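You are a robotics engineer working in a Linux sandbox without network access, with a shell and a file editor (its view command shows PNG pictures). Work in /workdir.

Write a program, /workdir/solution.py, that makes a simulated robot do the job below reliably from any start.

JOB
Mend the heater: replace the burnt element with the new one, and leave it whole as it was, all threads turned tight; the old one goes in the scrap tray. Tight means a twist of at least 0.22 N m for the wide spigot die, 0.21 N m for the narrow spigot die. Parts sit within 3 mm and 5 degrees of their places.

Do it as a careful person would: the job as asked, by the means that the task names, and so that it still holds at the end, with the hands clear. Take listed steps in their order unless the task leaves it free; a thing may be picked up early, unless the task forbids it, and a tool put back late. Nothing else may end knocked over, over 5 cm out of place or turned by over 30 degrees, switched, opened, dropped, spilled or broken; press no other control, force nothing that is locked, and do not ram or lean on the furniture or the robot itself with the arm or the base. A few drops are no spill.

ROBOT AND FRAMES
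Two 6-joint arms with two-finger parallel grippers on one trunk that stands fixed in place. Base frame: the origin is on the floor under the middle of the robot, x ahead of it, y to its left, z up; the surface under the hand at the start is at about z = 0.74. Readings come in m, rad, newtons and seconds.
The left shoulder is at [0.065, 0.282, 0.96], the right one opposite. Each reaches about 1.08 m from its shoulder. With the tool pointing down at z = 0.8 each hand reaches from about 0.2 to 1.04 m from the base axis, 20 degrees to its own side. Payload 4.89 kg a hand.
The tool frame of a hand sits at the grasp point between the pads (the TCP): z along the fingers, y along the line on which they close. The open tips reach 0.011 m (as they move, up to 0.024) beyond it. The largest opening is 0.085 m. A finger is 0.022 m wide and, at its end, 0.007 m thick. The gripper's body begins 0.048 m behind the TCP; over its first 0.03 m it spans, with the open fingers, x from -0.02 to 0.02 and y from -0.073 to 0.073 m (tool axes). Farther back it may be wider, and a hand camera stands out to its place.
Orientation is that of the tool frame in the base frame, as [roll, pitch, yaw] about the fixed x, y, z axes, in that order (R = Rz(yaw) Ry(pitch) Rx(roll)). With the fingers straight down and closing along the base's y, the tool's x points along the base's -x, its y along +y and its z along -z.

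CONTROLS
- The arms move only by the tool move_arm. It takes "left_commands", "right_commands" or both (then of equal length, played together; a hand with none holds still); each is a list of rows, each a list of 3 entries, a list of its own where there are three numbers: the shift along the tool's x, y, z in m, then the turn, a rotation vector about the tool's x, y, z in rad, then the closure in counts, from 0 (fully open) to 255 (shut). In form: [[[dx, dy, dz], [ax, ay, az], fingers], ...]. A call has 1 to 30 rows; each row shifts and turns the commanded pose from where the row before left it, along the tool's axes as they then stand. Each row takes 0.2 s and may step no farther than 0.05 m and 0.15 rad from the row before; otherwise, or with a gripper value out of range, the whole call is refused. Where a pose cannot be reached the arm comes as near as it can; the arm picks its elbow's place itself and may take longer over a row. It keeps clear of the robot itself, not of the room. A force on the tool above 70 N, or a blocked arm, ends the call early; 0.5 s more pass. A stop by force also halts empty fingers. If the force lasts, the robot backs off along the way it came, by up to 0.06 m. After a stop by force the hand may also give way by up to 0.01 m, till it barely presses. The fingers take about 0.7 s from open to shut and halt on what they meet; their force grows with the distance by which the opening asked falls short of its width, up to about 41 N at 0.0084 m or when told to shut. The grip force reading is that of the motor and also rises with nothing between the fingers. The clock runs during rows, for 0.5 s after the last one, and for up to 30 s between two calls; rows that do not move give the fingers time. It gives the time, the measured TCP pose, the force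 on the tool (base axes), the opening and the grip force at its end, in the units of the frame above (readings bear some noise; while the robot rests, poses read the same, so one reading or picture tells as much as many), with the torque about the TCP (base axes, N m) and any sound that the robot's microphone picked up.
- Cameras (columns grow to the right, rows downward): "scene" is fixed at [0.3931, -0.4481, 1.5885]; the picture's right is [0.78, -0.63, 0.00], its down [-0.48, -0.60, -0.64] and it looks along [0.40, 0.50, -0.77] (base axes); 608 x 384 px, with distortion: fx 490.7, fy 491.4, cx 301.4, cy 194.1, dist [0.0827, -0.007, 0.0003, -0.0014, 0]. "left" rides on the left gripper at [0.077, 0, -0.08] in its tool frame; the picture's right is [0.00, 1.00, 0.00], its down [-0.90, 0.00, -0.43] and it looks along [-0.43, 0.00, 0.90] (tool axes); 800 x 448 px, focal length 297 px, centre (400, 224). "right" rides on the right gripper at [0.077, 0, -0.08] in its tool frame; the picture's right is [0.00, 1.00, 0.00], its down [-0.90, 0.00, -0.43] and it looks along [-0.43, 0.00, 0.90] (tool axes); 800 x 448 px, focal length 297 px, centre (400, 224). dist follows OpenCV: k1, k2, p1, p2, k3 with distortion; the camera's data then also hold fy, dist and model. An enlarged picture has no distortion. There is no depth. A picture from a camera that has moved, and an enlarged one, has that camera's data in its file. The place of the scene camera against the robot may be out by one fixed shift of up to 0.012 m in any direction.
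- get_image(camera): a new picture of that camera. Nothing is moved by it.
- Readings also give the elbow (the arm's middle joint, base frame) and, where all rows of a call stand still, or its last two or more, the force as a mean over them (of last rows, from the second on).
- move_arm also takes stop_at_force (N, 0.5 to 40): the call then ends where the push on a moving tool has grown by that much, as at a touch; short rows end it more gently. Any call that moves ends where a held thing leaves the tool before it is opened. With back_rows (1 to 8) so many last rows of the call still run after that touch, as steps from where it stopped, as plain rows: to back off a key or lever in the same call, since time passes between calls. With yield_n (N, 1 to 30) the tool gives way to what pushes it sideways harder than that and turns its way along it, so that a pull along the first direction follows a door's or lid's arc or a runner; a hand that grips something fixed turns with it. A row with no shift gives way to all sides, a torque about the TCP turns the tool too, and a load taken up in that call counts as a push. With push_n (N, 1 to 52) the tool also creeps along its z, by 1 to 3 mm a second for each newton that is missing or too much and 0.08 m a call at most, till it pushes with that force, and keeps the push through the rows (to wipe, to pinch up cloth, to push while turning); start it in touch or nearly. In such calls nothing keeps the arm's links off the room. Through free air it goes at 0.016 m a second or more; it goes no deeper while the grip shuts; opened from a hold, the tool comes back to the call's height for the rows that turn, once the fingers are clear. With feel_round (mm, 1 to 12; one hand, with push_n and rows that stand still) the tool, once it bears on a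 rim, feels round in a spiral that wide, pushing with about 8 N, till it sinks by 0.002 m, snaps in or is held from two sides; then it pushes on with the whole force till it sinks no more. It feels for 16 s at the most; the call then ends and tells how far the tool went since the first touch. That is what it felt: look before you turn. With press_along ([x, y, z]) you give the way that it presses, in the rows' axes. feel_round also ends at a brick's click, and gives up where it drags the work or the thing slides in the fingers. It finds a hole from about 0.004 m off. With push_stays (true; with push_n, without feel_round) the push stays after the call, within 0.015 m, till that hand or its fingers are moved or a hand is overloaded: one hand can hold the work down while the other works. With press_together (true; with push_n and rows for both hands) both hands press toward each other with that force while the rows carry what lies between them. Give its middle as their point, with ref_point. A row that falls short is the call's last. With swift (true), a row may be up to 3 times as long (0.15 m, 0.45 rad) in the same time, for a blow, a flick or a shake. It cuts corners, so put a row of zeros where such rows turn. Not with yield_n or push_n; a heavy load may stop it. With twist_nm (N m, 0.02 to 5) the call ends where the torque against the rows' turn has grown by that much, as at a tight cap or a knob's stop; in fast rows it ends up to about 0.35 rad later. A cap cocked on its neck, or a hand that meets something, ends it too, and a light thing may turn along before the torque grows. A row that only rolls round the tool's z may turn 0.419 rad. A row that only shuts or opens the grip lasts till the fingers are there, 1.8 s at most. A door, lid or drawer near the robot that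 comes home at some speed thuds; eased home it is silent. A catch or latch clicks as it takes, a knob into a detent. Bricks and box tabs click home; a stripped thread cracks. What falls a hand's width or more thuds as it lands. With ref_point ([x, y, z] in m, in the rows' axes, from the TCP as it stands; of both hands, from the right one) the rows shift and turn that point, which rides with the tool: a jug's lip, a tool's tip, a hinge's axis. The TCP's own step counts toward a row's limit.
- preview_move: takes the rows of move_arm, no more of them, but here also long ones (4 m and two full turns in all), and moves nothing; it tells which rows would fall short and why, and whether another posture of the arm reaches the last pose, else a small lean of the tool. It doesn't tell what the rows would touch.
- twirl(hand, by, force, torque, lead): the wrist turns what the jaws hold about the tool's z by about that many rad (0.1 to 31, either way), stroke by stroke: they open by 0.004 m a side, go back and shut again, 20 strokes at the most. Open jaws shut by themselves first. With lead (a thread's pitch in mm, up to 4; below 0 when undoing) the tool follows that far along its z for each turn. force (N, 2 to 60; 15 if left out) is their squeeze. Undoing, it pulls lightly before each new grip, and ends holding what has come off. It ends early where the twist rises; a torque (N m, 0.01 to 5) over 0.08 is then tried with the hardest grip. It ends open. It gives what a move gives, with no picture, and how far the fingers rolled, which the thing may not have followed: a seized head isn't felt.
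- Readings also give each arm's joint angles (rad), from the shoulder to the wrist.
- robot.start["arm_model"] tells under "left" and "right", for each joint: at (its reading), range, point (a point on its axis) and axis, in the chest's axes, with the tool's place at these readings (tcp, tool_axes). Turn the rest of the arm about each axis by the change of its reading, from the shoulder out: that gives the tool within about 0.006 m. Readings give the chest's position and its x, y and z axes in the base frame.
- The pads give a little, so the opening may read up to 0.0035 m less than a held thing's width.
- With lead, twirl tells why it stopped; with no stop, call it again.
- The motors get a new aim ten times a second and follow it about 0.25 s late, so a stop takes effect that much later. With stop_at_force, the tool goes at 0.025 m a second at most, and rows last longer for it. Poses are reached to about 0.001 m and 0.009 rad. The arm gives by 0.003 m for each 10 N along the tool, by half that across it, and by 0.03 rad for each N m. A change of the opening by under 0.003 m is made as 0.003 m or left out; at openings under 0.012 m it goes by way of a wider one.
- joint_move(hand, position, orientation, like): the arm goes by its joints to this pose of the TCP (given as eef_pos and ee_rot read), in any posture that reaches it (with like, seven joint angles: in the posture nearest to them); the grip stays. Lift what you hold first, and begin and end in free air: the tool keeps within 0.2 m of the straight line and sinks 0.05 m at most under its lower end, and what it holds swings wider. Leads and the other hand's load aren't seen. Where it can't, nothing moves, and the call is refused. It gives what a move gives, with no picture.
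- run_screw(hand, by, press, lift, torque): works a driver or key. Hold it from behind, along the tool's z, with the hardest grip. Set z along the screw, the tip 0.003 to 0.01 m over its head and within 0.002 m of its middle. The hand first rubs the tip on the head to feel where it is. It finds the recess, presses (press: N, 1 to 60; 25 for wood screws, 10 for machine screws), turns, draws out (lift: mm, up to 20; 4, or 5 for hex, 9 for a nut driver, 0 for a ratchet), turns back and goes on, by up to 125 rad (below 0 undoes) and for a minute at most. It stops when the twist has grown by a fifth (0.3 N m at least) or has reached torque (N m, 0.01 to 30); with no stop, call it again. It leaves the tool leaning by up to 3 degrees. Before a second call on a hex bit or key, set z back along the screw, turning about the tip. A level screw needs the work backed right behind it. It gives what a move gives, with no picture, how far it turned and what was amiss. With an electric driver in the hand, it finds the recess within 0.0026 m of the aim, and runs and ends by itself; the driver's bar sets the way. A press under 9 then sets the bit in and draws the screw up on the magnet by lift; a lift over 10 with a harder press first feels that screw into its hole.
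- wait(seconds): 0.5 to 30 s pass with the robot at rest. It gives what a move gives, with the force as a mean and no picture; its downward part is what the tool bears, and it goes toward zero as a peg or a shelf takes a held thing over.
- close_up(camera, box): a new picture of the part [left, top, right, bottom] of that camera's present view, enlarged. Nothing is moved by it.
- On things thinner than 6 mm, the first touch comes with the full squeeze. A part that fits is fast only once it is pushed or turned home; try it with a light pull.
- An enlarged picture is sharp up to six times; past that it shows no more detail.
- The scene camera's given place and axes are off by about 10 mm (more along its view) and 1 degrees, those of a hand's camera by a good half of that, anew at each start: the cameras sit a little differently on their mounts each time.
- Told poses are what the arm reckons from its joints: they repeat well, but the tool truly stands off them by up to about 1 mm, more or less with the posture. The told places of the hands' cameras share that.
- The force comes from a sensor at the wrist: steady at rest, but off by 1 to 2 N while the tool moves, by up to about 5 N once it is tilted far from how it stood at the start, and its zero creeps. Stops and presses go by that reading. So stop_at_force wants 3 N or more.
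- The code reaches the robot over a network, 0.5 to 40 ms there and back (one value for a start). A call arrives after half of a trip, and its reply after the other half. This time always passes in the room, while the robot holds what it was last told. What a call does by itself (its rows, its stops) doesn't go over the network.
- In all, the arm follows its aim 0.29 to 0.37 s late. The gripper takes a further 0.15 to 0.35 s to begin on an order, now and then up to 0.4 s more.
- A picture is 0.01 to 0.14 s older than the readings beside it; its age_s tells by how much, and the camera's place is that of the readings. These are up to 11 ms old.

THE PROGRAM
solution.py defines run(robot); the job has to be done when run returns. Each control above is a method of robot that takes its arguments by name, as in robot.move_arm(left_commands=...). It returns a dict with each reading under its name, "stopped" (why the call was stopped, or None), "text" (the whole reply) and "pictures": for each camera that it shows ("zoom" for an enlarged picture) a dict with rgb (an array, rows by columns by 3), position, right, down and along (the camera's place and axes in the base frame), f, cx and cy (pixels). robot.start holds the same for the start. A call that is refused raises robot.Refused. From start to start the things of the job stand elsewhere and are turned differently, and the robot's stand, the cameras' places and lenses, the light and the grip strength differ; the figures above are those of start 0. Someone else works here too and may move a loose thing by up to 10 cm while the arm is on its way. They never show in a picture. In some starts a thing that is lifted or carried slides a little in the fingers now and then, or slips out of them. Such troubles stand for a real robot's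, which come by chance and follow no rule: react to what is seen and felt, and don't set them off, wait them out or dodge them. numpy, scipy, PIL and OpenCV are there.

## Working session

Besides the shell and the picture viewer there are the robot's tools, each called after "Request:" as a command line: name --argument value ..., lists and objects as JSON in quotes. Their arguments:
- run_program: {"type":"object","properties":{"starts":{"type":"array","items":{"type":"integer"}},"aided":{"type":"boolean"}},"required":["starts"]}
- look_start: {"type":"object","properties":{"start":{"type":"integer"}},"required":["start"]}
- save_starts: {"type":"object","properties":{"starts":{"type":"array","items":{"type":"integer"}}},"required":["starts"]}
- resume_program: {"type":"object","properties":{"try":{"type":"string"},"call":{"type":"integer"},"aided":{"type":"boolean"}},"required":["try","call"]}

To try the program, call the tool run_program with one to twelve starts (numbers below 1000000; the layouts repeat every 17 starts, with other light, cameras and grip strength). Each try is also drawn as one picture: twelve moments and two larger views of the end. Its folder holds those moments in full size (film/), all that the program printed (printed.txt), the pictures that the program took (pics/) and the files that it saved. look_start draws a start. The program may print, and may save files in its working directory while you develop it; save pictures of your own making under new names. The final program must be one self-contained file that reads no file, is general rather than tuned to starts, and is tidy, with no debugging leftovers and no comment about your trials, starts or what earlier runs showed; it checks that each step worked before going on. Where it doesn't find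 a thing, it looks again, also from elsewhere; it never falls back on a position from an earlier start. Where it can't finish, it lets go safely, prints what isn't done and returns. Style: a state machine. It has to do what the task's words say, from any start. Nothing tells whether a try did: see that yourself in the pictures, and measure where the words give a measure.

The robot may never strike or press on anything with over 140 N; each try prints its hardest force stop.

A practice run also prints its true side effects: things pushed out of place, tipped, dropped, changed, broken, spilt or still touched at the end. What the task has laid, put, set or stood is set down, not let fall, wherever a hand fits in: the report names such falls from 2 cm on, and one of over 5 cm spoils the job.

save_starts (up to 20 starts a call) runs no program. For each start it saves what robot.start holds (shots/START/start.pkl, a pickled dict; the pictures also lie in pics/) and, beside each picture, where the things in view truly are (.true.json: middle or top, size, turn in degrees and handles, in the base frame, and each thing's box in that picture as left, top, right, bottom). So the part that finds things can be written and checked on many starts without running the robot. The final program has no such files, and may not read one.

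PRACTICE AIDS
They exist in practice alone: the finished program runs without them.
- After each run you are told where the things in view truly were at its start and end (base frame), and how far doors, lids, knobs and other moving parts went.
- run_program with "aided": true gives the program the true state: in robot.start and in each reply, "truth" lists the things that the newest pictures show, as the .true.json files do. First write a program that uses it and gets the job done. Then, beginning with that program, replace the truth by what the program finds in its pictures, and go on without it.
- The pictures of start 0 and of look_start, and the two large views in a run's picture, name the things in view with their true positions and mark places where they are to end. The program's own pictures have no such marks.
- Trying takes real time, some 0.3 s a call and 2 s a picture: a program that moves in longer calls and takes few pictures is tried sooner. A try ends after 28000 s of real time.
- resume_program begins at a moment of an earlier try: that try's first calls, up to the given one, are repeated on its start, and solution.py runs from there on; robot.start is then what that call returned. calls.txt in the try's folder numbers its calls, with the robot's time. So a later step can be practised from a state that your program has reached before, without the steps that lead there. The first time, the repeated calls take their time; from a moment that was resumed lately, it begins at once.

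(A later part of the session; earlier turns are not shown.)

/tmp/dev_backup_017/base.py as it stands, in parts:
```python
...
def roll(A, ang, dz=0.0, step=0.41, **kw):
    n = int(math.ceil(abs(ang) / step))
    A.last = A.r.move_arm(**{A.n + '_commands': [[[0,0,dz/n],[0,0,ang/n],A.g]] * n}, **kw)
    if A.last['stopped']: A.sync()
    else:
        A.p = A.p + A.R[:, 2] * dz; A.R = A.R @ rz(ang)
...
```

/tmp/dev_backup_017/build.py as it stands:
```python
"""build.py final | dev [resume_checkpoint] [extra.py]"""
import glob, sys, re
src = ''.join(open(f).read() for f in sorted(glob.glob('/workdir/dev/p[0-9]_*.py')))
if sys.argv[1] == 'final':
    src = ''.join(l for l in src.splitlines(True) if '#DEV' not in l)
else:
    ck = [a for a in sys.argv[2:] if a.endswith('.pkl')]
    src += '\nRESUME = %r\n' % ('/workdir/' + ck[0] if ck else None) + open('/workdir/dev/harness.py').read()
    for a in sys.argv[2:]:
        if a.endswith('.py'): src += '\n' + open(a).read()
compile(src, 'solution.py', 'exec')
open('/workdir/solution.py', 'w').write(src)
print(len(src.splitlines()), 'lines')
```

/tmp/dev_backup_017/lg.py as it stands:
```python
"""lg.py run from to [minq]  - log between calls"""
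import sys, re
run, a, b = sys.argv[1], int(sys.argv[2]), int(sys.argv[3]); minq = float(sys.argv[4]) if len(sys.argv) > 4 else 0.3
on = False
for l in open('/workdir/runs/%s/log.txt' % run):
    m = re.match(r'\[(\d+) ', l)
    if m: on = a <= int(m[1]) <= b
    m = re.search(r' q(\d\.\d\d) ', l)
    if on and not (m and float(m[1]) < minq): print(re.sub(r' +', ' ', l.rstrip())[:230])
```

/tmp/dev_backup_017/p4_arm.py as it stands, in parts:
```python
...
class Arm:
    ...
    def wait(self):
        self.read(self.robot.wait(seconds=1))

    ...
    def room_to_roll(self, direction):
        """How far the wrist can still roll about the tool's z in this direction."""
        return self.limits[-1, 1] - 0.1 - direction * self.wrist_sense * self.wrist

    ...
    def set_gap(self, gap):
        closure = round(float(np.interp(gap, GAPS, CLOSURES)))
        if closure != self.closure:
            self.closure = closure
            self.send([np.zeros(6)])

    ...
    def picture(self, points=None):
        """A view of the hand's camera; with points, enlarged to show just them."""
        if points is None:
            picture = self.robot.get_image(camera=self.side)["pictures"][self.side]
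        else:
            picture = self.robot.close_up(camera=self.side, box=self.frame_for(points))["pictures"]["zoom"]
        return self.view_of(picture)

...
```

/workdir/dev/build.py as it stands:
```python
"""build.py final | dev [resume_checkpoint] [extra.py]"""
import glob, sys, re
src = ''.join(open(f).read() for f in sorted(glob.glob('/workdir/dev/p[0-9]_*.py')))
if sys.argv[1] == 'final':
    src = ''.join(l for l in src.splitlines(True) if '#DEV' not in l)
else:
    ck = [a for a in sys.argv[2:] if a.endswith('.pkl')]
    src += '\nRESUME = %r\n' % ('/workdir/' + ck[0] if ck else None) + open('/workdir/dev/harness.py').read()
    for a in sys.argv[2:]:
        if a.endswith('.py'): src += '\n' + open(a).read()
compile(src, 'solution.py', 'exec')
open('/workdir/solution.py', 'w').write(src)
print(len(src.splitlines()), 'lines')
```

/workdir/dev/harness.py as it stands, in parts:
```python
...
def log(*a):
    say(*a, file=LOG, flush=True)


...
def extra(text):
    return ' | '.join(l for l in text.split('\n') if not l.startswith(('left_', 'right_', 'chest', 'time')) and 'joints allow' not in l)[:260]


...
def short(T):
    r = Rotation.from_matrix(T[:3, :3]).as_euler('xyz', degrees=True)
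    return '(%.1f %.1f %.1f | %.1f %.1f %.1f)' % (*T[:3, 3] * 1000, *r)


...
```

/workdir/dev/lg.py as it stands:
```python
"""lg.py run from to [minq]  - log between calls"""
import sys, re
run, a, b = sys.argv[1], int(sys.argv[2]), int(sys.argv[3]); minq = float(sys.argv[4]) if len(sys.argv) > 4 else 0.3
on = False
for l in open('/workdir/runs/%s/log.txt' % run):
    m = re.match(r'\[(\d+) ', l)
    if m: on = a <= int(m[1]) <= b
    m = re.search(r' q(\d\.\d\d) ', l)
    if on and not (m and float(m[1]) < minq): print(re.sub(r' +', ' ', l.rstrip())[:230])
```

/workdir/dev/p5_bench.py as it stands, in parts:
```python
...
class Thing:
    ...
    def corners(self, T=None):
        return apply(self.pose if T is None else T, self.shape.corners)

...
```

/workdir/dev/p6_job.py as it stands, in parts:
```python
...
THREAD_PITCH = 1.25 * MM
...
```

```bash
cd /workdir && cat runs/020_start200/log.txt | cut -c1-250
```

```text
zero 1.3 -0.01 die (684.5 -60.5 804.2 | 0.0 0.0 0.0)
start wrist 0.478 gap 39.6 sq 33.9 pos [684.8 -60.1 838.3] F [-0.8  0.9  1.1] T [-0.56 -0.14 -0.04] 
      truth element [0.775, -0.26, 0.76] -95.0 0 [0.748, 0.772]
      truth flat plate half [0.684, -0.037, 0.799] -89.0 0 [0.794, 0.804]
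      truth perforated heat shield [0.685, -0.128, 0.799] -89.0 0 [0.787, 0.81]
      truth wide spigot die [0.684, -0.06, 0.819] -89.0 0 [0.804, 0.834]
      truth narrow spigot die [0.624, 0.075, 0.765] -175.0 0 [0.75, 0.78]
      truth burnt element [0.684, -0.053, 0.796] -89.0 0 [0.784, 0.808]
      truth grooved plate half [0.684, -0.059, 0.797] -89.0 0 [0.78, 0.814]
      truth rework kit board [0.694, -0.058, 0.765] -90.0 0 [0.74, 0.789]
      truth scrap tray [0.599, -0.303, 0.762] -90.0 0 [0.75, 0.775]
      truth rework kit leaflet [0.975, -0.055, 0.873] -91.0 0 [0.74, 1.005]
slow wrist 0.504 gap 39.6 sq 33.8 pos [685.  -60.  838.3] F [-0.5  0.9  1.5] T [-0.06 -0.14 -0.27] 
slow wrist 0.534 gap 39.6 sq 33.3 pos [685.1 -60.  838.3] F [-1.1  1.7  1. ] T [-0.5  -0.1  -0.21] 
slow wrist 0.567 gap 39.6 sq 33.3 pos [685.1 -60.  838.3] F [1.9 1.6 2.1] T [ 0.   -0.17 -0.18] 
slow wrist 0.602 gap 39.6 sq 34.1 pos [685.  -59.9 838.3] F [0.9 2.7 2.6] T [-0.24 -0.11 -0.08] 
slow wrist 0.628 gap 39.6 sq 33.5 pos [685.  -60.  838.3] F [-1.6  1.4  2.1] T [-0.24 -0.24 -0.02] 
slow wrist 0.665 gap 39.6 sq 33.4 pos [685.  -59.9 838.3] F [-0.7  0.9  1.6] T [-0.06 -0.06 -0.06] 
slow wrist 0.691 gap 39.6 sq 33.4 pos [685.  -59.9 838.3] F [-0.5 -0.2  1.2] T [ 0.08 -0.08 -0.07] 
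slow wrist 0.721 gap 39.6 sq 33.7 pos [684.9 -59.9 838.3] F [2.3 1.6 1.3] T [-0.05 -0.04 -0.07] 
slow wrist 0.747 gap 39.6 sq 33.6 pos [685.  -59.9 838.3] F [-0.3  1.3  1.1] T [-0.28 -0.09 -0.07] 
slow wrist 0.778 gap 39.6 sq 33.7 pos [685.  -59.9 838.3] F [-0.4  1.1  1.1] T [-0.25 -0.12 -0.05] 
slow wrist 0.810 gap 39.6 sq 33.5 pos [685.  -59.9 838.3] F [-0.2  1.7  1.9] T [-0.31 -0.15 -0.06] 
slow wrist 0.838 gap 39.6 sq 33.6 pos [685.  -59.9 838.3] F [-0.8  1.3  1.1] T [-0.23 -0.15 -0.07] 
slow wrist 0.874 gap 39.6 sq 34.0 pos [685.  -59.8 838.3] F [-0.3  1.6  1.5] T [-0.26 -0.1  -0.05] 
slow wrist 0.899 gap 39.6 sq 34.0 pos [684.9 -59.8 838.3] F [2.  1.8 1.3] T [-0.04 -0.09 -0.05] 
      truth wide spigot die [0.684, -0.06, 0.819] -65.0 0 [0.804, 0.834]
mid wrist 1.100 gap 39.6 sq 33.6 pos [684.9 -59.7 838.4] F [-1.5  2.   1.2] T [-0.29 -0.27 -0.06] 
mid wrist 1.300 gap 39.6 sq 33.3 pos [684.8 -59.7 838.4] F [-1.1  1.5  1.5] T [-0.18 -0.21 -0.06] 
mid wrist 1.501 gap 39.6 sq 33.6 pos [684.6 -59.7 838.4] F [-1.   3.2  1.2] T [ 0.1  -0.21 -0.05] 
mid wrist 1.705 gap 39.6 sq 33.2 pos [684.7 -59.7 838.6] F [-1.   5.7  1.2] T [-0.13 -0.21 -0.07] 
mid wrist 1.906 gap 39.6 sq 33.8 pos [684.7 -59.7 838.6] F [0.1 4.5 1.3] T [ 0.03 -0.05 -0.05] 
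mid wrist 2.105 gap 39.6 sq 33.3 pos [684.7 -59.7 838.7] F [-3.2  4.   3.8] T [ 0.03 -0.11 -0.07] 
mid wrist 2.307 gap 39.6 sq 33.7 pos [684.6 -59.8 838.8] F [-2.9  3.8  3.5] T [ 0.06 -0.09 -0.05] 
mid wrist 2.506 gap 39.6 sq 34.2 pos [684.4 -59.8 838.8] F [-2.8  3.2  3.3] T [ 0.27 -0.01 -0.07] 
mid wrist 2.702 gap 39.6 sq 33.4 pos [684.5 -59.9 838.9] F [-3.2  3.1  3.2] T [ 0.2  -0.32 -0.07] 
mid wrist 2.902 gap 39.6 sq 33.5 pos [684.3 -60.  838.8] F [-2.8  3.6  4.6] T [ 0.27 -0.19 -0.08] 
      truth perforated heat shield [0.686, -0.128, 0.799] -89.0 0 [0.787, 0.81]
      truth wide spigot die [0.685, -0.06, 0.82] 49.0 0 [0.804, 0.835]
      truth grooved plate half [0.685, -0.059, 0.797] -89.0 0 [0.78, 0.814]
fast wrist 3.065 gap 39.6 sq 34.1 pos [684.3 -60.  838.9] F [-2.5 -0.7  3.6] T [ 0.39 -0.05 -0.06] left hand out of reach, approached as far as the arm can: row 1 (row 1: joint 6 at its end (1 is at the shoulder); short by 0.001 m and 0.244 rad)
fast wrist 3.065 gap 39.6 sq 33.9 pos [684.2 -59.9 838.9] F [-2.4 -0.6  3.7] T [ 0.36 -0.05 -0.06] left hand out of reach, approached as far as the arm can: row 1 (row 1: joint 6 at its end (1 is at the shoulder); short by 0.001 m and 0.401 rad)
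fast wrist 3.063 gap 39.6 sq 33.5 pos [684.3 -59.8 839. ] F [-2.6 -3.6  3.5] T [ 0.27  0.   -0.07] left hand out of reach, approached as far as the arm can: row 1 (row 1: joint 6 at its end (1 is at the shoulder); short by 0.001 m and 0.401 rad)
      truth flat plate half [0.684, -0.037, 0.799] -89.0 1 [0.794, 0.805]
      truth perforated heat shield [0.686, -0.128, 0.799] -89.0 1 [0.787, 0.811]
      truth wide spigot die [0.685, -0.06, 0.82] 58.0 1 [0.804, 0.835]
      truth burnt element [0.685, -0.053, 0.796] -89.0 1 [0.784, 0.809]
      truth grooved plate half [0.685, -0.059, 0.797] -89.0 1 [0.78, 0.815]
exit 
>>> done: calls 160 sim 252.7 real 381
```

```bash
cd /workdir && cat > dev/x2.py <<'EOF'
_read = Arm.read
def read(self, reply):
    _read(self, reply)
    self.squeeze = reply[self.side + '_grasp_force']
Arm.read = read
def show(tag, arm):
    log(tag, 'wrist %.3f gap %.1f sq %s' % (arm.wrist, arm.gap * 1000, arm.squeeze), 'pos', (arm.position * 1000).round(1), 'F', arm.force, 'T', arm.torque, extra(arm.text))
def on_resume(job, state):
    arm = job.arm
    log(arm.robot.start['text'])
    log('zero', job.zero, job.zero_twist, 'die', short(job.part.pose))
    arm.wait(); show('start', arm)
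    arm.picture(job.part.corners())
    arm.set_gap(0.052); show('open', arm)
    arm.roll(1.5); show('back', arm)
    arm.set_gap(0); show('shut', arm)
    for k in range(24):
        arm.roll(-0.04); show('slow', arm)
    arm.picture(job.part.corners())
    arm.set_gap(0.052); show('open', arm)
    raise SystemExit
EOF
python3 dev/build.py dev runs/019_start200/ck/129_RECOVER.pkl /workdir/dev/x2.py
```

```text
2172 lines
```

Request:
resume_program --try "019_start200" --call 129 --aided true

```text
start 200: the program ran to its end; ended at 257 s after 31 calls; force stops 0; side effects: none; picture: runs/021_start200/film.png
truly, at the start (base frame, m): element middle [0.775, -0.26, 0.76], turned -95.0 degrees; flat plate half middle [0.684, -0.037, 0.799], turned -90.0 degrees; perforated heat shield middle [0.684, -0.128, 0.799], turned -90.0 degrees; wide spigot die middle [0.684, -0.06, 0.819], turned -90.0 degrees; narrow spigot die middle [0.684, 0.006, 0.819], turned -90.0 degrees; burnt element middle [0.684, -0.053, 0.796], turned -90.0 degrees; scrap top [0.599, -0.303, 0.754], turned -90.0 degrees; scrap tray middle [0.599, -0.303, 0.762], turned -90.0 degrees; grooved plate half middle [0.684, -0.059, 0.797], turned -90.0 degrees; rework kit board middle [0.694, -0.058, 0.765], turned -90.0 degrees
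truly, at the end (base frame, m): element middle [0.775, -0.26, 0.76], turned -95.0 degrees; flat plate half middle [0.684, -0.038, 0.799], turned -89.0 degrees; perforated heat shield middle [0.686, -0.129, 0.799], turned -89.0 degrees; wide spigot die middle [0.684, -0.061, 0.819], turned -176.0 degrees; narrow spigot die middle [0.624, 0.075, 0.765], turned -175.0 degrees; burnt element middle [0.684, -0.053, 0.796], turned -89.0 degrees; scrap top [0.599, -0.303, 0.754], turned -90.0 degrees; grooved plate half middle [0.684, -0.06, 0.797], turned -89.0 degrees; rework kit board middle [0.694, -0.058, 0.765], turned -90.0 degrees; scrap tray middle [0.599, -0.303, 0.762], turned -90.0 degrees; rework kit leaflet middle [0.975, -0.055, 0.873], turned -91.0 degrees
[160] done: calls 160 sim 257.0 real 108
```

```bash
cd /workdir && cat runs/021_start200/log.txt | cut -c1-250
```

```text
time_s: 227.4
left_eef_pos: [0.6844, -0.0606, 0.8383]
left_ee_rot: [3.138, -0.004, -1.737]
left_contact_force: [-1.2, 1.1, 0.6]
left_ft_torque: [-0.1, -0.21, -0.32]
left_finger_gap: 0.0392
left_grasp_force: 33.1
left_joint angles: [0.483, 0.85, 0.0, 1.143, 1.991, 1.566, 1.89]
left_elbow: [0.3391, 0.2648, 1.2411]
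right_eef_pos: [0.5205, -0.3598, 1.0303]
right_ee_rot: [3.141, 0.0, 3.14]
right_contact_force: [-0.3, 0.4, -0.4]
right_ft_torque: [-0.06, -0.05, 0.0]
right_finger_gap: 0.0851
right_grasp_force: 0.1
right_joint angles: [-0.162, -0.073, 0.0, 1.934, 1.861, 1.571, -0.162]
right_elbow: [0.03, -0.4078, 1.384]
left joints allow a turn about the tool's z of: [4.887, -1.047]
chest position: [-0.0002, 0.0002, 0.9599]
chest axes: [[1.0, 0.0, 0.0001], [0.0, 1.0, -0.0001], [-0.0001, 0.0001, 1.0]]
stopped in row 5 (left hand): the held thing left the tool; the commanded pose is now the measured one
zero 1.3 -0.01 die (684.5 -60.5 804.2 | 0.0 0.0 0.0)
start wrist 1.888 gap 39.2 sq 33.0 pos [684.4 -60.6 838.3] F [-0.8  0.6  0.8] T [-0.06 -0.09 -0.03] 
      truth element [0.775, -0.26, 0.76] -95.0 0 [0.748, 0.772]
      truth flat plate half [0.684, -0.038, 0.799] -89.0 0 [0.794, 0.804]
      truth perforated heat shield [0.686, -0.129, 0.799] -89.0 0 [0.787, 0.81]
      truth wide spigot die [0.684, -0.061, 0.819] -176.0 0 [0.804, 0.834]
      truth narrow spigot die [0.624, 0.075, 0.765] -175.0 0 [0.75, 0.78]
      truth burnt element [0.684, -0.053, 0.796] -89.0 0 [0.784, 0.808]
      truth grooved plate half [0.684, -0.06, 0.797] -89.0 0 [0.78, 0.814]
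      truth rework kit board [0.694, -0.058, 0.765] -90.0 0 [0.74, 0.789]
      truth scrap tray [0.599, -0.303, 0.762] -90.0 0 [0.75, 0.775]
      truth rework kit leaflet [0.975, -0.055, 0.873] -91.0 0 [0.74, 1.005]
open wrist 1.890 gap 51.1 sq 0.1 pos [684.4 -60.6 838.3] F [-0.8  0.5  0.8] T [-0.06 -0.1  -0.01] 
back wrist 0.389 gap 51.1 sq 0.1 pos [684.3 -60.7 838.1] F [0.3 0.2 1.4] T [-0.01  0.03 -0.03] 
shut wrist 0.387 gap 39.2 sq 33.8 pos [684.4 -60.5 838.4] F [-0.6  1.6  1.3] T [-0.39 -0.12 -0.15] 
slow wrist 0.401 gap 39.2 sq 33.7 pos [684.5 -60.5 838.4] F [0.1 0.9 1.4] T [ 0.   -0.06 -0.83] 
slow wrist 0.442 gap 39.6 sq 33.5 pos [684.4 -60.4 838.4] F [0.1 0.  0.9] T [ 0.05 -0.02 -0.93] 
slow wrist 0.487 gap 39.6 sq 33.7 pos [684.3 -60.5 838.4] F [-1.2  0.9  0.7] T [-0.12 -0.14 -0.73] 
slow wrist 0.525 gap 39.6 sq 33.4 pos [684.3 -60.5 838.4] F [-0.3  1.   1.4] T [-0.13 -0.07 -0.72] 
slow wrist 0.569 gap 39.6 sq 33.5 pos [684.3 -60.5 838.4] F [-0.2  0.6  1. ] T [-0.03 -0.05 -0.65] 
slow wrist 0.607 gap 39.6 sq 33.4 pos [684.3 -60.5 838.4] F [-0.1  0.7  1.5] T [-0.07 -0.06 -0.59] 
slow wrist 0.654 gap 39.6 sq 33.7 pos [684.3 -60.5 838.5] F [-0.6  0.6  0.5] T [-0.04 -0.08 -0.5 ] 
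slow wrist 0.696 gap 39.2 sq 33.7 pos [684.2 -60.5 838.5] F [-1.  -0.6  2.6] T [ 0.13 -0.07 -0.37] 
slow wrist 0.735 gap 39.2 sq 33.9 pos [684.2 -60.6 838.6] F [0.1 0.4 1.8] T [ 0.    0.   -0.57] 
slow wrist 0.770 gap 39.2 sq 34.1 pos [684.1 -60.6 838.6] F [ 0.1 -0.1  1. ] T [ 0.07  0.01 -0.71] 
slow wrist 0.808 gap 39.2 sq 34.1 pos [684.  -60.7 838.6] F [-0.4  0.7  1.3] T [-0.03 -0.08 -0.86] 
slow wrist 0.850 gap 39.6 sq 33.5 pos [684.  -60.7 838.6] F [-0.1  0.1  2. ] T [ 0.02 -0.03 -0.83] 
slow wrist 0.892 gap 39.6 sq 33.7 pos [684.  -60.7 838.6] F [-0.6  0.9  1.3] T [-0.09 -0.09 -0.76] 
slow wrist 0.927 gap 39.6 sq 34.2 pos [684.  -60.8 838.6] F [-2.7 -0.1  1.1] T [-0.05 -0.15 -0.67] 
slow wrist 0.972 gap 39.6 sq 33.7 pos [684.2 -60.6 838.6] F [-0.4  0.1  1.6] T [ 0.02 -0.05 -0.65] 
slow wrist 1.012 gap 39.6 sq 34.1 pos [684.2 -60.6 838.7] F [-0.7  0.7  1.2] T [-0.06 -0.1  -0.57] 
slow wrist 1.052 gap 39.6 sq 34.2 pos [684.2 -60.7 838.7] F [-0.4  0.4  0.9] T [-0.04 -0.07 -0.51] 
slow wrist 1.096 gap 39.2 sq 33.1 pos [684.3 -60.6 838.7] F [-0.5  1.2  4.4] T [-0.06 -0.08 -0.41] 
slow wrist 1.134 gap 39.2 sq 33.7 pos [684.2 -60.7 838.7] F [-0.4  0.4  4. ] T [ 0.02  0.   -0.57] 
slow wrist 1.169 gap 39.2 sq 33.7 pos [684.1 -60.8 838.7] F [-0.9  0.4  3.1] T [ 0.03 -0.1  -0.7 ] 
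slow wrist 1.203 gap 39.2 sq 33.7 pos [684.  -60.9 838.7] F [-0.1  0.   1.2] T [-0.01 -0.05 -0.84] 
slow wrist 1.244 gap 39.6 sq 34.0 pos [684.5 -60.5 838.7] F [-0.2  1.   1.3] T [-0.04 -0.04 -0.79] 
slow wrist 1.286 gap 39.6 sq 33.8 pos [684.4 -60.6 838.7] F [-0.9  1.2  1.5] T [-0.16 -0.11 -0.76] 
slow wrist 1.332 gap 39.6 sq 33.6 pos [684.3 -60.6 838.7] F [-0.9  0.1  1.2] T [ 0.03 -0.13 -0.69] 
open wrist 1.349 gap 51.7 sq 0.1 pos [684.3 -60.6 838.7] F [-1.3  0.   1.7] T [ 0.02 -0.18 -0.01] 
exit 
>>> done: calls 160 sim 257.0 real 108
```

```bash
cd /workdir && cat > dev/xh.py <<'EOF'
_read = Arm.read
def read(self, reply):
    _read(self, reply)
    self.squeeze = reply[self.side + '_grasp_force']
Arm.read = read
def show(tag, arm):
    log(tag, 'wrist %.3f gap %.1f sq %s' % (arm.wrist, arm.gap * 1000, getattr(arm, 'squeeze', None)), 'pos', (arm.position * 1000).round(1), 'F', arm.force, 'T', arm.torque, extra(arm.text))
EOF
cat > dev/x2.py <<'EOF'
def on_resume(job, state):
    arm = job.arm
    log(arm.robot.start['text'])
    stroke = arm.room_to_roll(-1); n = math.ceil(stroke / 0.41)
    arm.roll(-stroke * 2 / n, THREAD_PITCH, step=stroke / n + 1e-6); show('two rows', arm)
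    arm.picture(job.part.corners())
    arm.roll(-stroke * 2 / n, THREAD_PITCH, step=stroke / n + 1e-6); show('two rows', arm)
    arm.picture(job.part.corners())
    raise SystemExit
EOF
python3 dev/build.py dev runs/019_start200/ck/128_UNSCREW.pkl /workdir/dev/xh.py /workdir/dev/x2.py
```

```text
2168 lines
```

Request:
resume_program --try "019_start200" --call 128 --aided true

```text
start 200: the program ran to its end; ended at 228 s after 4 calls; force stops 0; side effects: rw wide is still touched; picture: runs/022_start200/film.png
truly, at the start (base frame, m): element middle [0.775, -0.26, 0.76], turned -95.0 degrees; flat plate half middle [0.684, -0.037, 0.799], turned -90.0 degrees; perforated heat shield middle [0.684, -0.128, 0.799], turned -90.0 degrees; wide spigot die middle [0.684, -0.06, 0.819], turned -90.0 degrees; narrow spigot die middle [0.684, 0.006, 0.819], turned -90.0 degrees; burnt element middle [0.684, -0.053, 0.796], turned -90.0 degrees; scrap top [0.599, -0.303, 0.754], turned -90.0 degrees; scrap tray middle [0.599, -0.303, 0.762], turned -90.0 degrees; grooved plate half middle [0.684, -0.059, 0.797], turned -90.0 degrees; rework kit board middle [0.694, -0.058, 0.765], turned -90.0 degrees
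truly, at the end (base frame, m): element middle [0.775, -0.26, 0.76], turned -95.0 degrees; flat plate half middle [0.684, -0.037, 0.799], turned -89.0 degrees; perforated heat shield middle [0.685, -0.128, 0.799], turned -89.0 degrees; wide spigot die middle [0.685, -0.06, 0.819], turned -8.0 degrees; narrow spigot die middle [0.624, 0.075, 0.765], turned -175.0 degrees; burnt element middle [0.685, -0.053, 0.796], turned -89.0 degrees; scrap top [0.599, -0.303, 0.754], turned -90.0 degrees; grooved plate half middle [0.685, -0.059, 0.797], turned -89.0 degrees; rework kit board middle [0.694, -0.058, 0.765], turned -90.0 degrees; scrap tray middle [0.599, -0.303, 0.762], turned -90.0 degrees; rework kit leaflet middle [0.975, -0.055, 0.873], turned -91.0 degrees
[132] done: calls 132 sim 228.3 real 15
```

```bash
cd /workdir && cat $(ls -d runs/* | tail -1)/log.txt | grep -v "^right\|chest" | cut -c1-250
```

```text
time_s: 226.0
left_eef_pos: [0.6848, -0.06, 0.8384]
left_ee_rot: [-3.133, -0.004, 3.14]
left_contact_force: [-0.1, 1.3, 1.2]
left_mean force: [-0.48, 0.64, 1.64]
left_ft_torque: [-0.65, 0.06, -0.1]
left_finger_gap: 0.0396
left_grasp_force: 34.0
left_joint angles: [0.482, 0.848, 0.0, 1.147, 1.995, 1.562, 0.48]
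left_elbow: [0.3392, 0.2659, 1.2411]
left joints allow a turn about the tool's z of: [3.491, -2.443]
two rows wrist 1.187 gap 39.6 sq 33.9 pos [684.8 -59.8 838.5] F [-0.4  2.   1.3] T [-0.28 -0.09 -0.06] 
      truth element [0.775, -0.26, 0.76] -95.0 0 [0.748, 0.772]
      truth flat plate half [0.684, -0.037, 0.799] -89.0 0 [0.794, 0.804]
      truth perforated heat shield [0.685, -0.128, 0.799] -89.0 0 [0.787, 0.81]
      truth wide spigot die [0.684, -0.06, 0.819] -49.0 0 [0.804, 0.834]
      truth narrow spigot die [0.624, 0.075, 0.765] -175.0 0 [0.75, 0.78]
      truth burnt element [0.684, -0.053, 0.796] -89.0 0 [0.784, 0.808]
      truth grooved plate half [0.684, -0.059, 0.797] -89.0 0 [0.78, 0.814]
      truth rework kit board [0.694, -0.058, 0.765] -90.0 0 [0.74, 0.789]
      truth scrap tray [0.599, -0.303, 0.762] -90.0 0 [0.75, 0.775]
      truth rework kit leaflet [0.975, -0.055, 0.873] -91.0 0 [0.74, 1.005]
two rows wrist 1.901 gap 39.6 sq 33.8 pos [684.8 -59.7 838.8] F [-2.4  4.   1.9] T [-0.06 -0.06 -0.05] 
      truth wide spigot die [0.685, -0.06, 0.819] -8.0 0 [0.804, 0.835]
      truth burnt element [0.685, -0.053, 0.796] -89.0 0 [0.784, 0.808]
      truth grooved plate half [0.685, -0.059, 0.797] -89.0 0 [0.78, 0.815]
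exit 
>>> done: calls 132 sim 228.3 real 15
```

```bash
cd /workdir && cat > dev/x2.py <<'EOF'
def on_resume(job, state):
    arm = job.arm
    stroke = arm.room_to_roll(-1); n = math.ceil(stroke / 0.41)
    arm.roll(-stroke, THREAD_PITCH); show('all rows', arm)
    arm.picture(job.part.corners())
    raise SystemExit
EOF
python3 dev/build.py dev runs/019_start200/ck/128_UNSCREW.pkl /workdir/dev/xh.py /workdir/dev/x2.py
```

```text
2165 lines
```

Request:
resume_program --try "019_start200" --call 128 --aided true

```text
start 200: the program ran to its end; ended at 228 s after 2 calls; force stops 0; side effects: rw wide is still touched; picture: runs/023_start200/film.png
truly, at the start (base frame, m): element middle [0.775, -0.26, 0.76], turned -95.0 degrees; flat plate half middle [0.684, -0.037, 0.799], turned -90.0 degrees; perforated heat shield middle [0.684, -0.128, 0.799], turned -90.0 degrees; wide spigot die middle [0.684, -0.06, 0.819], turned -90.0 degrees; narrow spigot die middle [0.684, 0.006, 0.819], turned -90.0 degrees; burnt element middle [0.684, -0.053, 0.796], turned -90.0 degrees; scrap top [0.599, -0.303, 0.754], turned -90.0 degrees; scrap tray middle [0.599, -0.303, 0.762], turned -90.0 degrees; grooved plate half middle [0.684, -0.059, 0.797], turned -90.0 degrees; rework kit board middle [0.694, -0.058, 0.765], turned -90.0 degrees
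truly, at the end (base frame, m): element middle [0.775, -0.26, 0.76], turned -95.0 degrees; flat plate half middle [0.684, -0.037, 0.799], turned -89.0 degrees; perforated heat shield middle [0.685, -0.128, 0.799], turned -89.0 degrees; wide spigot die middle [0.685, -0.06, 0.82], turned 53.0 degrees; narrow spigot die middle [0.624, 0.075, 0.765], turned -175.0 degrees; burnt element middle [0.684, -0.053, 0.796], turned -89.0 degrees; scrap top [0.599, -0.303, 0.754], turned -90.0 degrees; grooved plate half middle [0.685, -0.059, 0.797], turned -89.0 degrees; rework kit board middle [0.694, -0.058, 0.765], turned -90.0 degrees; scrap tray middle [0.599, -0.303, 0.762], turned -90.0 degrees; rework kit leaflet middle [0.975, -0.055, 0.873], turned -91.0 degrees
[130] done: calls 130 sim 228.3 real 15
```

```bash
cd /workdir && cat $(ls -d runs/* | tail -1)/log.txt | grep -v "^right\|chest" | grep "rows\|wide\|!!" | cut -c1-250; grep -l "held thing left" runs/*/log.txt; grep -B3 -h "held thing left" runs/01[4-8]*/log.txt | cut -c1-200 | grep -v "fit p\|truth" | head -50
```

```text
all rows wrist 2.965 gap 39.6 sq 33.7 pos [684.2 -60.1 838.9] F [-0.5  0.5  1.5] T [ 0.23 -0.06  0.01] 
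      truth wide spigot die [0.685, -0.06, 0.82] 53.0 0 [0.804, 0.835]
runs/016_start10/log.txt
runs/016_start4/log.txt
runs/017_start9/log.txt
runs/018_start105/log.txt
runs/018_start108/log.txt
runs/019_start200/log.txt
runs/019_start209/log.txt
runs/019_start210/log.txt
runs/019_start211/log.txt
runs/021_start200/log.txt
[101 t174 r218] SET_DOWN narrow die MAT left
      !! call 102 stopped in row 6 (left hand): the held thing left the tool; the commanded pose is now the measured one
--
[529 t754 r977] SEAT heat shield HEATER right
      !! call 530 stopped in row 6 (right hand): the held thing left the tool; the commanded pose is now the measured one
--
[683 t1023 r1543] LIFT narrow die HEATER left
      free? 1.2
      !! call 685 stopped in row 4 (left hand): the held thing left the tool; the commanded pose is now the measured one
--
[305 t465 r899] SEAT new element HEATER right
      !! call 306 stopped in row 4 (right hand): the held thing left the tool; the commanded pose is now the measured one
--
[160 t269 r517] SET_DOWN wide die MAT left
      !! call 161 stopped in row 9 (left hand): the held thing left the tool; the commanded pose is now the measured one
```

```bash
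cd /workdir && cat > dev/x2.py <<'EOF'
def on_resume(job, state):
    arm = job.arm
    arm.set_gap(0.052); arm.roll(2.5)
    arm.read(arm.robot.twirl(hand=arm.side, by=-4, force=60, torque=3, lead=-1.25)); show('twirl', arm); log(arm.text)
    arm.picture(job.part.corners())
    arm.read(arm.robot.twirl(hand=arm.side, by=-4, force=60, torque=5)); show('twirl', arm); log(arm.text)
    arm.picture(job.part.corners())
    raise SystemExit
EOF
python3 dev/build.py dev runs/019_start200/ck/129_RECOVER.pkl /workdir/dev/xh.py /workdir/dev/x2.py
```

```text
2167 lines
```

Request:
resume_program --try "019_start200" --call 129 --aided true

```text
start 200: the program ran to its end; ended at 279 s after 6 calls; force stops 0; side effects: none; picture: runs/024_start200/film.png
truly, at the start (base frame, m): element middle [0.775, -0.26, 0.76], turned -95.0 degrees; flat plate half middle [0.684, -0.037, 0.799], turned -90.0 degrees; perforated heat shield middle [0.684, -0.128, 0.799], turned -90.0 degrees; wide spigot die middle [0.684, -0.06, 0.819], turned -90.0 degrees; narrow spigot die middle [0.684, 0.006, 0.819], turned -90.0 degrees; burnt element middle [0.684, -0.053, 0.796], turned -90.0 degrees; scrap top [0.599, -0.303, 0.754], turned -90.0 degrees; scrap tray middle [0.599, -0.303, 0.762], turned -90.0 degrees; grooved plate half middle [0.684, -0.059, 0.797], turned -90.0 degrees; rework kit board middle [0.694, -0.058, 0.765], turned -90.0 degrees
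truly, at the end (base frame, m): element middle [0.775, -0.26, 0.76], turned -95.0 degrees; flat plate half middle [0.684, -0.038, 0.799], turned -89.0 degrees; perforated heat shield middle [0.686, -0.128, 0.799], turned -89.0 degrees; wide spigot die middle [0.684, -0.06, 0.819], turned -176.0 degrees; narrow spigot die middle [0.624, 0.075, 0.765], turned -175.0 degrees; burnt element middle [0.684, -0.053, 0.796], turned -89.0 degrees; scrap top [0.599, -0.303, 0.754], turned -90.0 degrees; grooved plate half middle [0.684, -0.059, 0.797], turned -89.0 degrees; rework kit board middle [0.694, -0.058, 0.765], turned -90.0 degrees; scrap tray middle [0.599, -0.303, 0.762], turned -90.0 degrees; rework kit leaflet middle [0.975, -0.055, 0.873], turned -91.0 degrees
[135] done: calls 135 sim 279.2 real 133
```

```bash
cd /workdir && cat $(ls -d runs/* | tail -1)/log.txt | grep "twirl\|wide\|!!" | cut -c1-450; echo; python3 dev/lg.py 019_start207 205 258 0.3 | head -90
```

```text
twirl wrist 0.197 gap 59.6 sq 0.1 pos [683.5 -60.1 840.8] F [-0.6  0.2  1.3] T [-0.01 -0.09 -0.03] fingers rolled: -3.997 | strokes: 3
      truth wide spigot die [0.684, -0.06, 0.819] -176.0 0 [0.804, 0.834]
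twirl wrist 1.023 gap 58.3 sq 0.1 pos [684.  -60.2 842.3] F [-0.7  0.6  1.1] T [-0.07 -0.09 -0.04] fingers rolled: -3.997 | strokes: 3

[207 t336 r663] SET_DOWN heat shield MAT right
 CHAOS drop heat shield at row 1 of 10
>>> SET_DOWN: the heat shield has slipped out of the fingers
[210 t340 r670] RECOVER heat shield MAT right
[211 t342 r672] TAKE_STOCK heat shield MAT right
 truth perforated heat shield [0.606, -0.007, 0.761] -122.0 180 [0.75, 0.772]
 fit p32 heat shield ASKEW q0.80 s1.00 (605.9 -7.1 773.9 | 179.9 -0.1 57.6) d=[-0.2 -1.1 -1.3 -0.9 2. 41.4] col=[204 218 219]
 fit p33,34 heat shield ASKEW q0.81 s1.00 (605.8 -6.9 772.7 | -179.8 -0.2 57.7) d=[ 0.1 -0.2 1.2 4.9 1.8 -1. ] col=[147 173 177]
[218 t350 r683] CHOOSE heat shield MAT right
[218 t350 r683] PLAN heat shield MAT right
[218 t350 r686] AIM heat shield MAT right
 fit p35,36 heat shield ASKEW q0.79 s1.00 (606.7 -6.3 769.4 | -175.1 -0.7 -122.8) d=[-1. -0.4 3.2 89.1 16. 7.4] col=[75 95 99]
>>> AIM: the heat shield is not where it was
[223 t358 r696] RECOVER heat shield MAT right
[226 t362 r700] TAKE_STOCK heat shield MAT right
 fit p37 heat shield ASKEW q0.76 s1.00 (606.4 -7.5 768.6 | 172.0 -0.6 57.8) d=[ -1.3 -0.9 4. -139.1 7. 39. ] col=[251 252 252]
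 fit p37 heat shield ASKEW q0.44 s1.00 (602.0 -8.0 735.4 | 2.8 4.6 58.3) d=[ 0.1 -2.5 -14.7 50.2 79.6 -31.8] col=[253 254 255]
 fit p38 heat shield ASKEW q0.81 s1.00 (605.7 -7.5 774.9 | 179.5 0.2 57.5) d=[ 1.1 -0.8 -2.3 -7.8 -3.5 43.5] col=[240 242 242]
 fit p39,40 heat shield ASKEW q0.87 s1.00 (606.0 -6.7 772.1 | 179.2 -0.1 57.5) d=[ 0.8 -0.2 2.8 -6.4 5.9 0.2] col=[55 74 79]
[235 t372 r716] CHOOSE heat shield MAT right
[235 t372 r716] PLAN heat shield MAT right
[235 t372 r719] AIM heat shield MAT right
 fit p41,42 heat shield ASKEW q0.81 s1.00 (606.7 -5.8 769.5 | -174.9 -1.3 -123.1) d=[-1.1 -0.1 2.7 74.1 26.2 8.8] col=[139 162 165]
>>> AIM: the heat shield is not where it was
[240 t379 r728] RECOVER heat shield MAT right
[243 t383 r732] TAKE_STOCK heat shield MAT right
 fit p43 heat shield ASKEW q0.74 s1.00 (606.4 -7.5 768.3 | 172.3 -0.7 58.0) d=[ -1.5 -1.1 4.3 -135.4 10. 36.5] col=[235 238 237]
 fit p43 heat shield ASKEW q0.46 s1.00 (602.4 -8.7 736.2 | 1.3 6.0 57.6) d=[ -0.5 -2.8 -13.9 25.2 103.8 -42.2] col=[239 242 240]
 fit p43 heat shield ASKEW q0.67 s1.00 (595.4 -5.7 771.6 | -92.4 -6.7 147.9) d=[ 2.6 6.3 -1.6 -37.7 -64.8 -118.2] col=[242 243 241]
 fit p43 heat shield ASKEW q0.30 s0.73 (681.2 -38.6 776.4 | -118.5 84.2 -27.8) d=[ -0.5 -1.3 -6.2 62.4 50.7 -86.8] col=[91 94 90]
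 fit p44 heat shield ASKEW q0.81 s1.00 (605.8 -7.5 774.9 | 179.6 -0.3 57.5) d=[ 0.9 -1. -2.3 -7.8 4.6 43.6] col=[242 244 245]
 fit p45,46 heat shield ASKEW q0.87 s1.00 (605.9 -6.9 772.7 | 179.4 0.1 57.6) d=[ 0.6 -0.3 2.2 -2.8 -6.8 -1.5] col=[62 83 87]
[252 t394 r747] CHOOSE heat shield MAT right
[252 t394 r747] PLAN heat shield MAT right
[252 t394 r751] AIM heat shield MAT left
 fit p47,48 heat shield ASKEW q0.71 s1.00 (605.0 -7.2 770.1 | -178.2 0.4 -121.7) d=[ 0.7 0.6 2.6 21.5 -8.5 -12.8] col=[117 142 146]
>>> AIM: the heat shield is not where it was
[258 t407 r765] RECOVER heat shield MAT left
```

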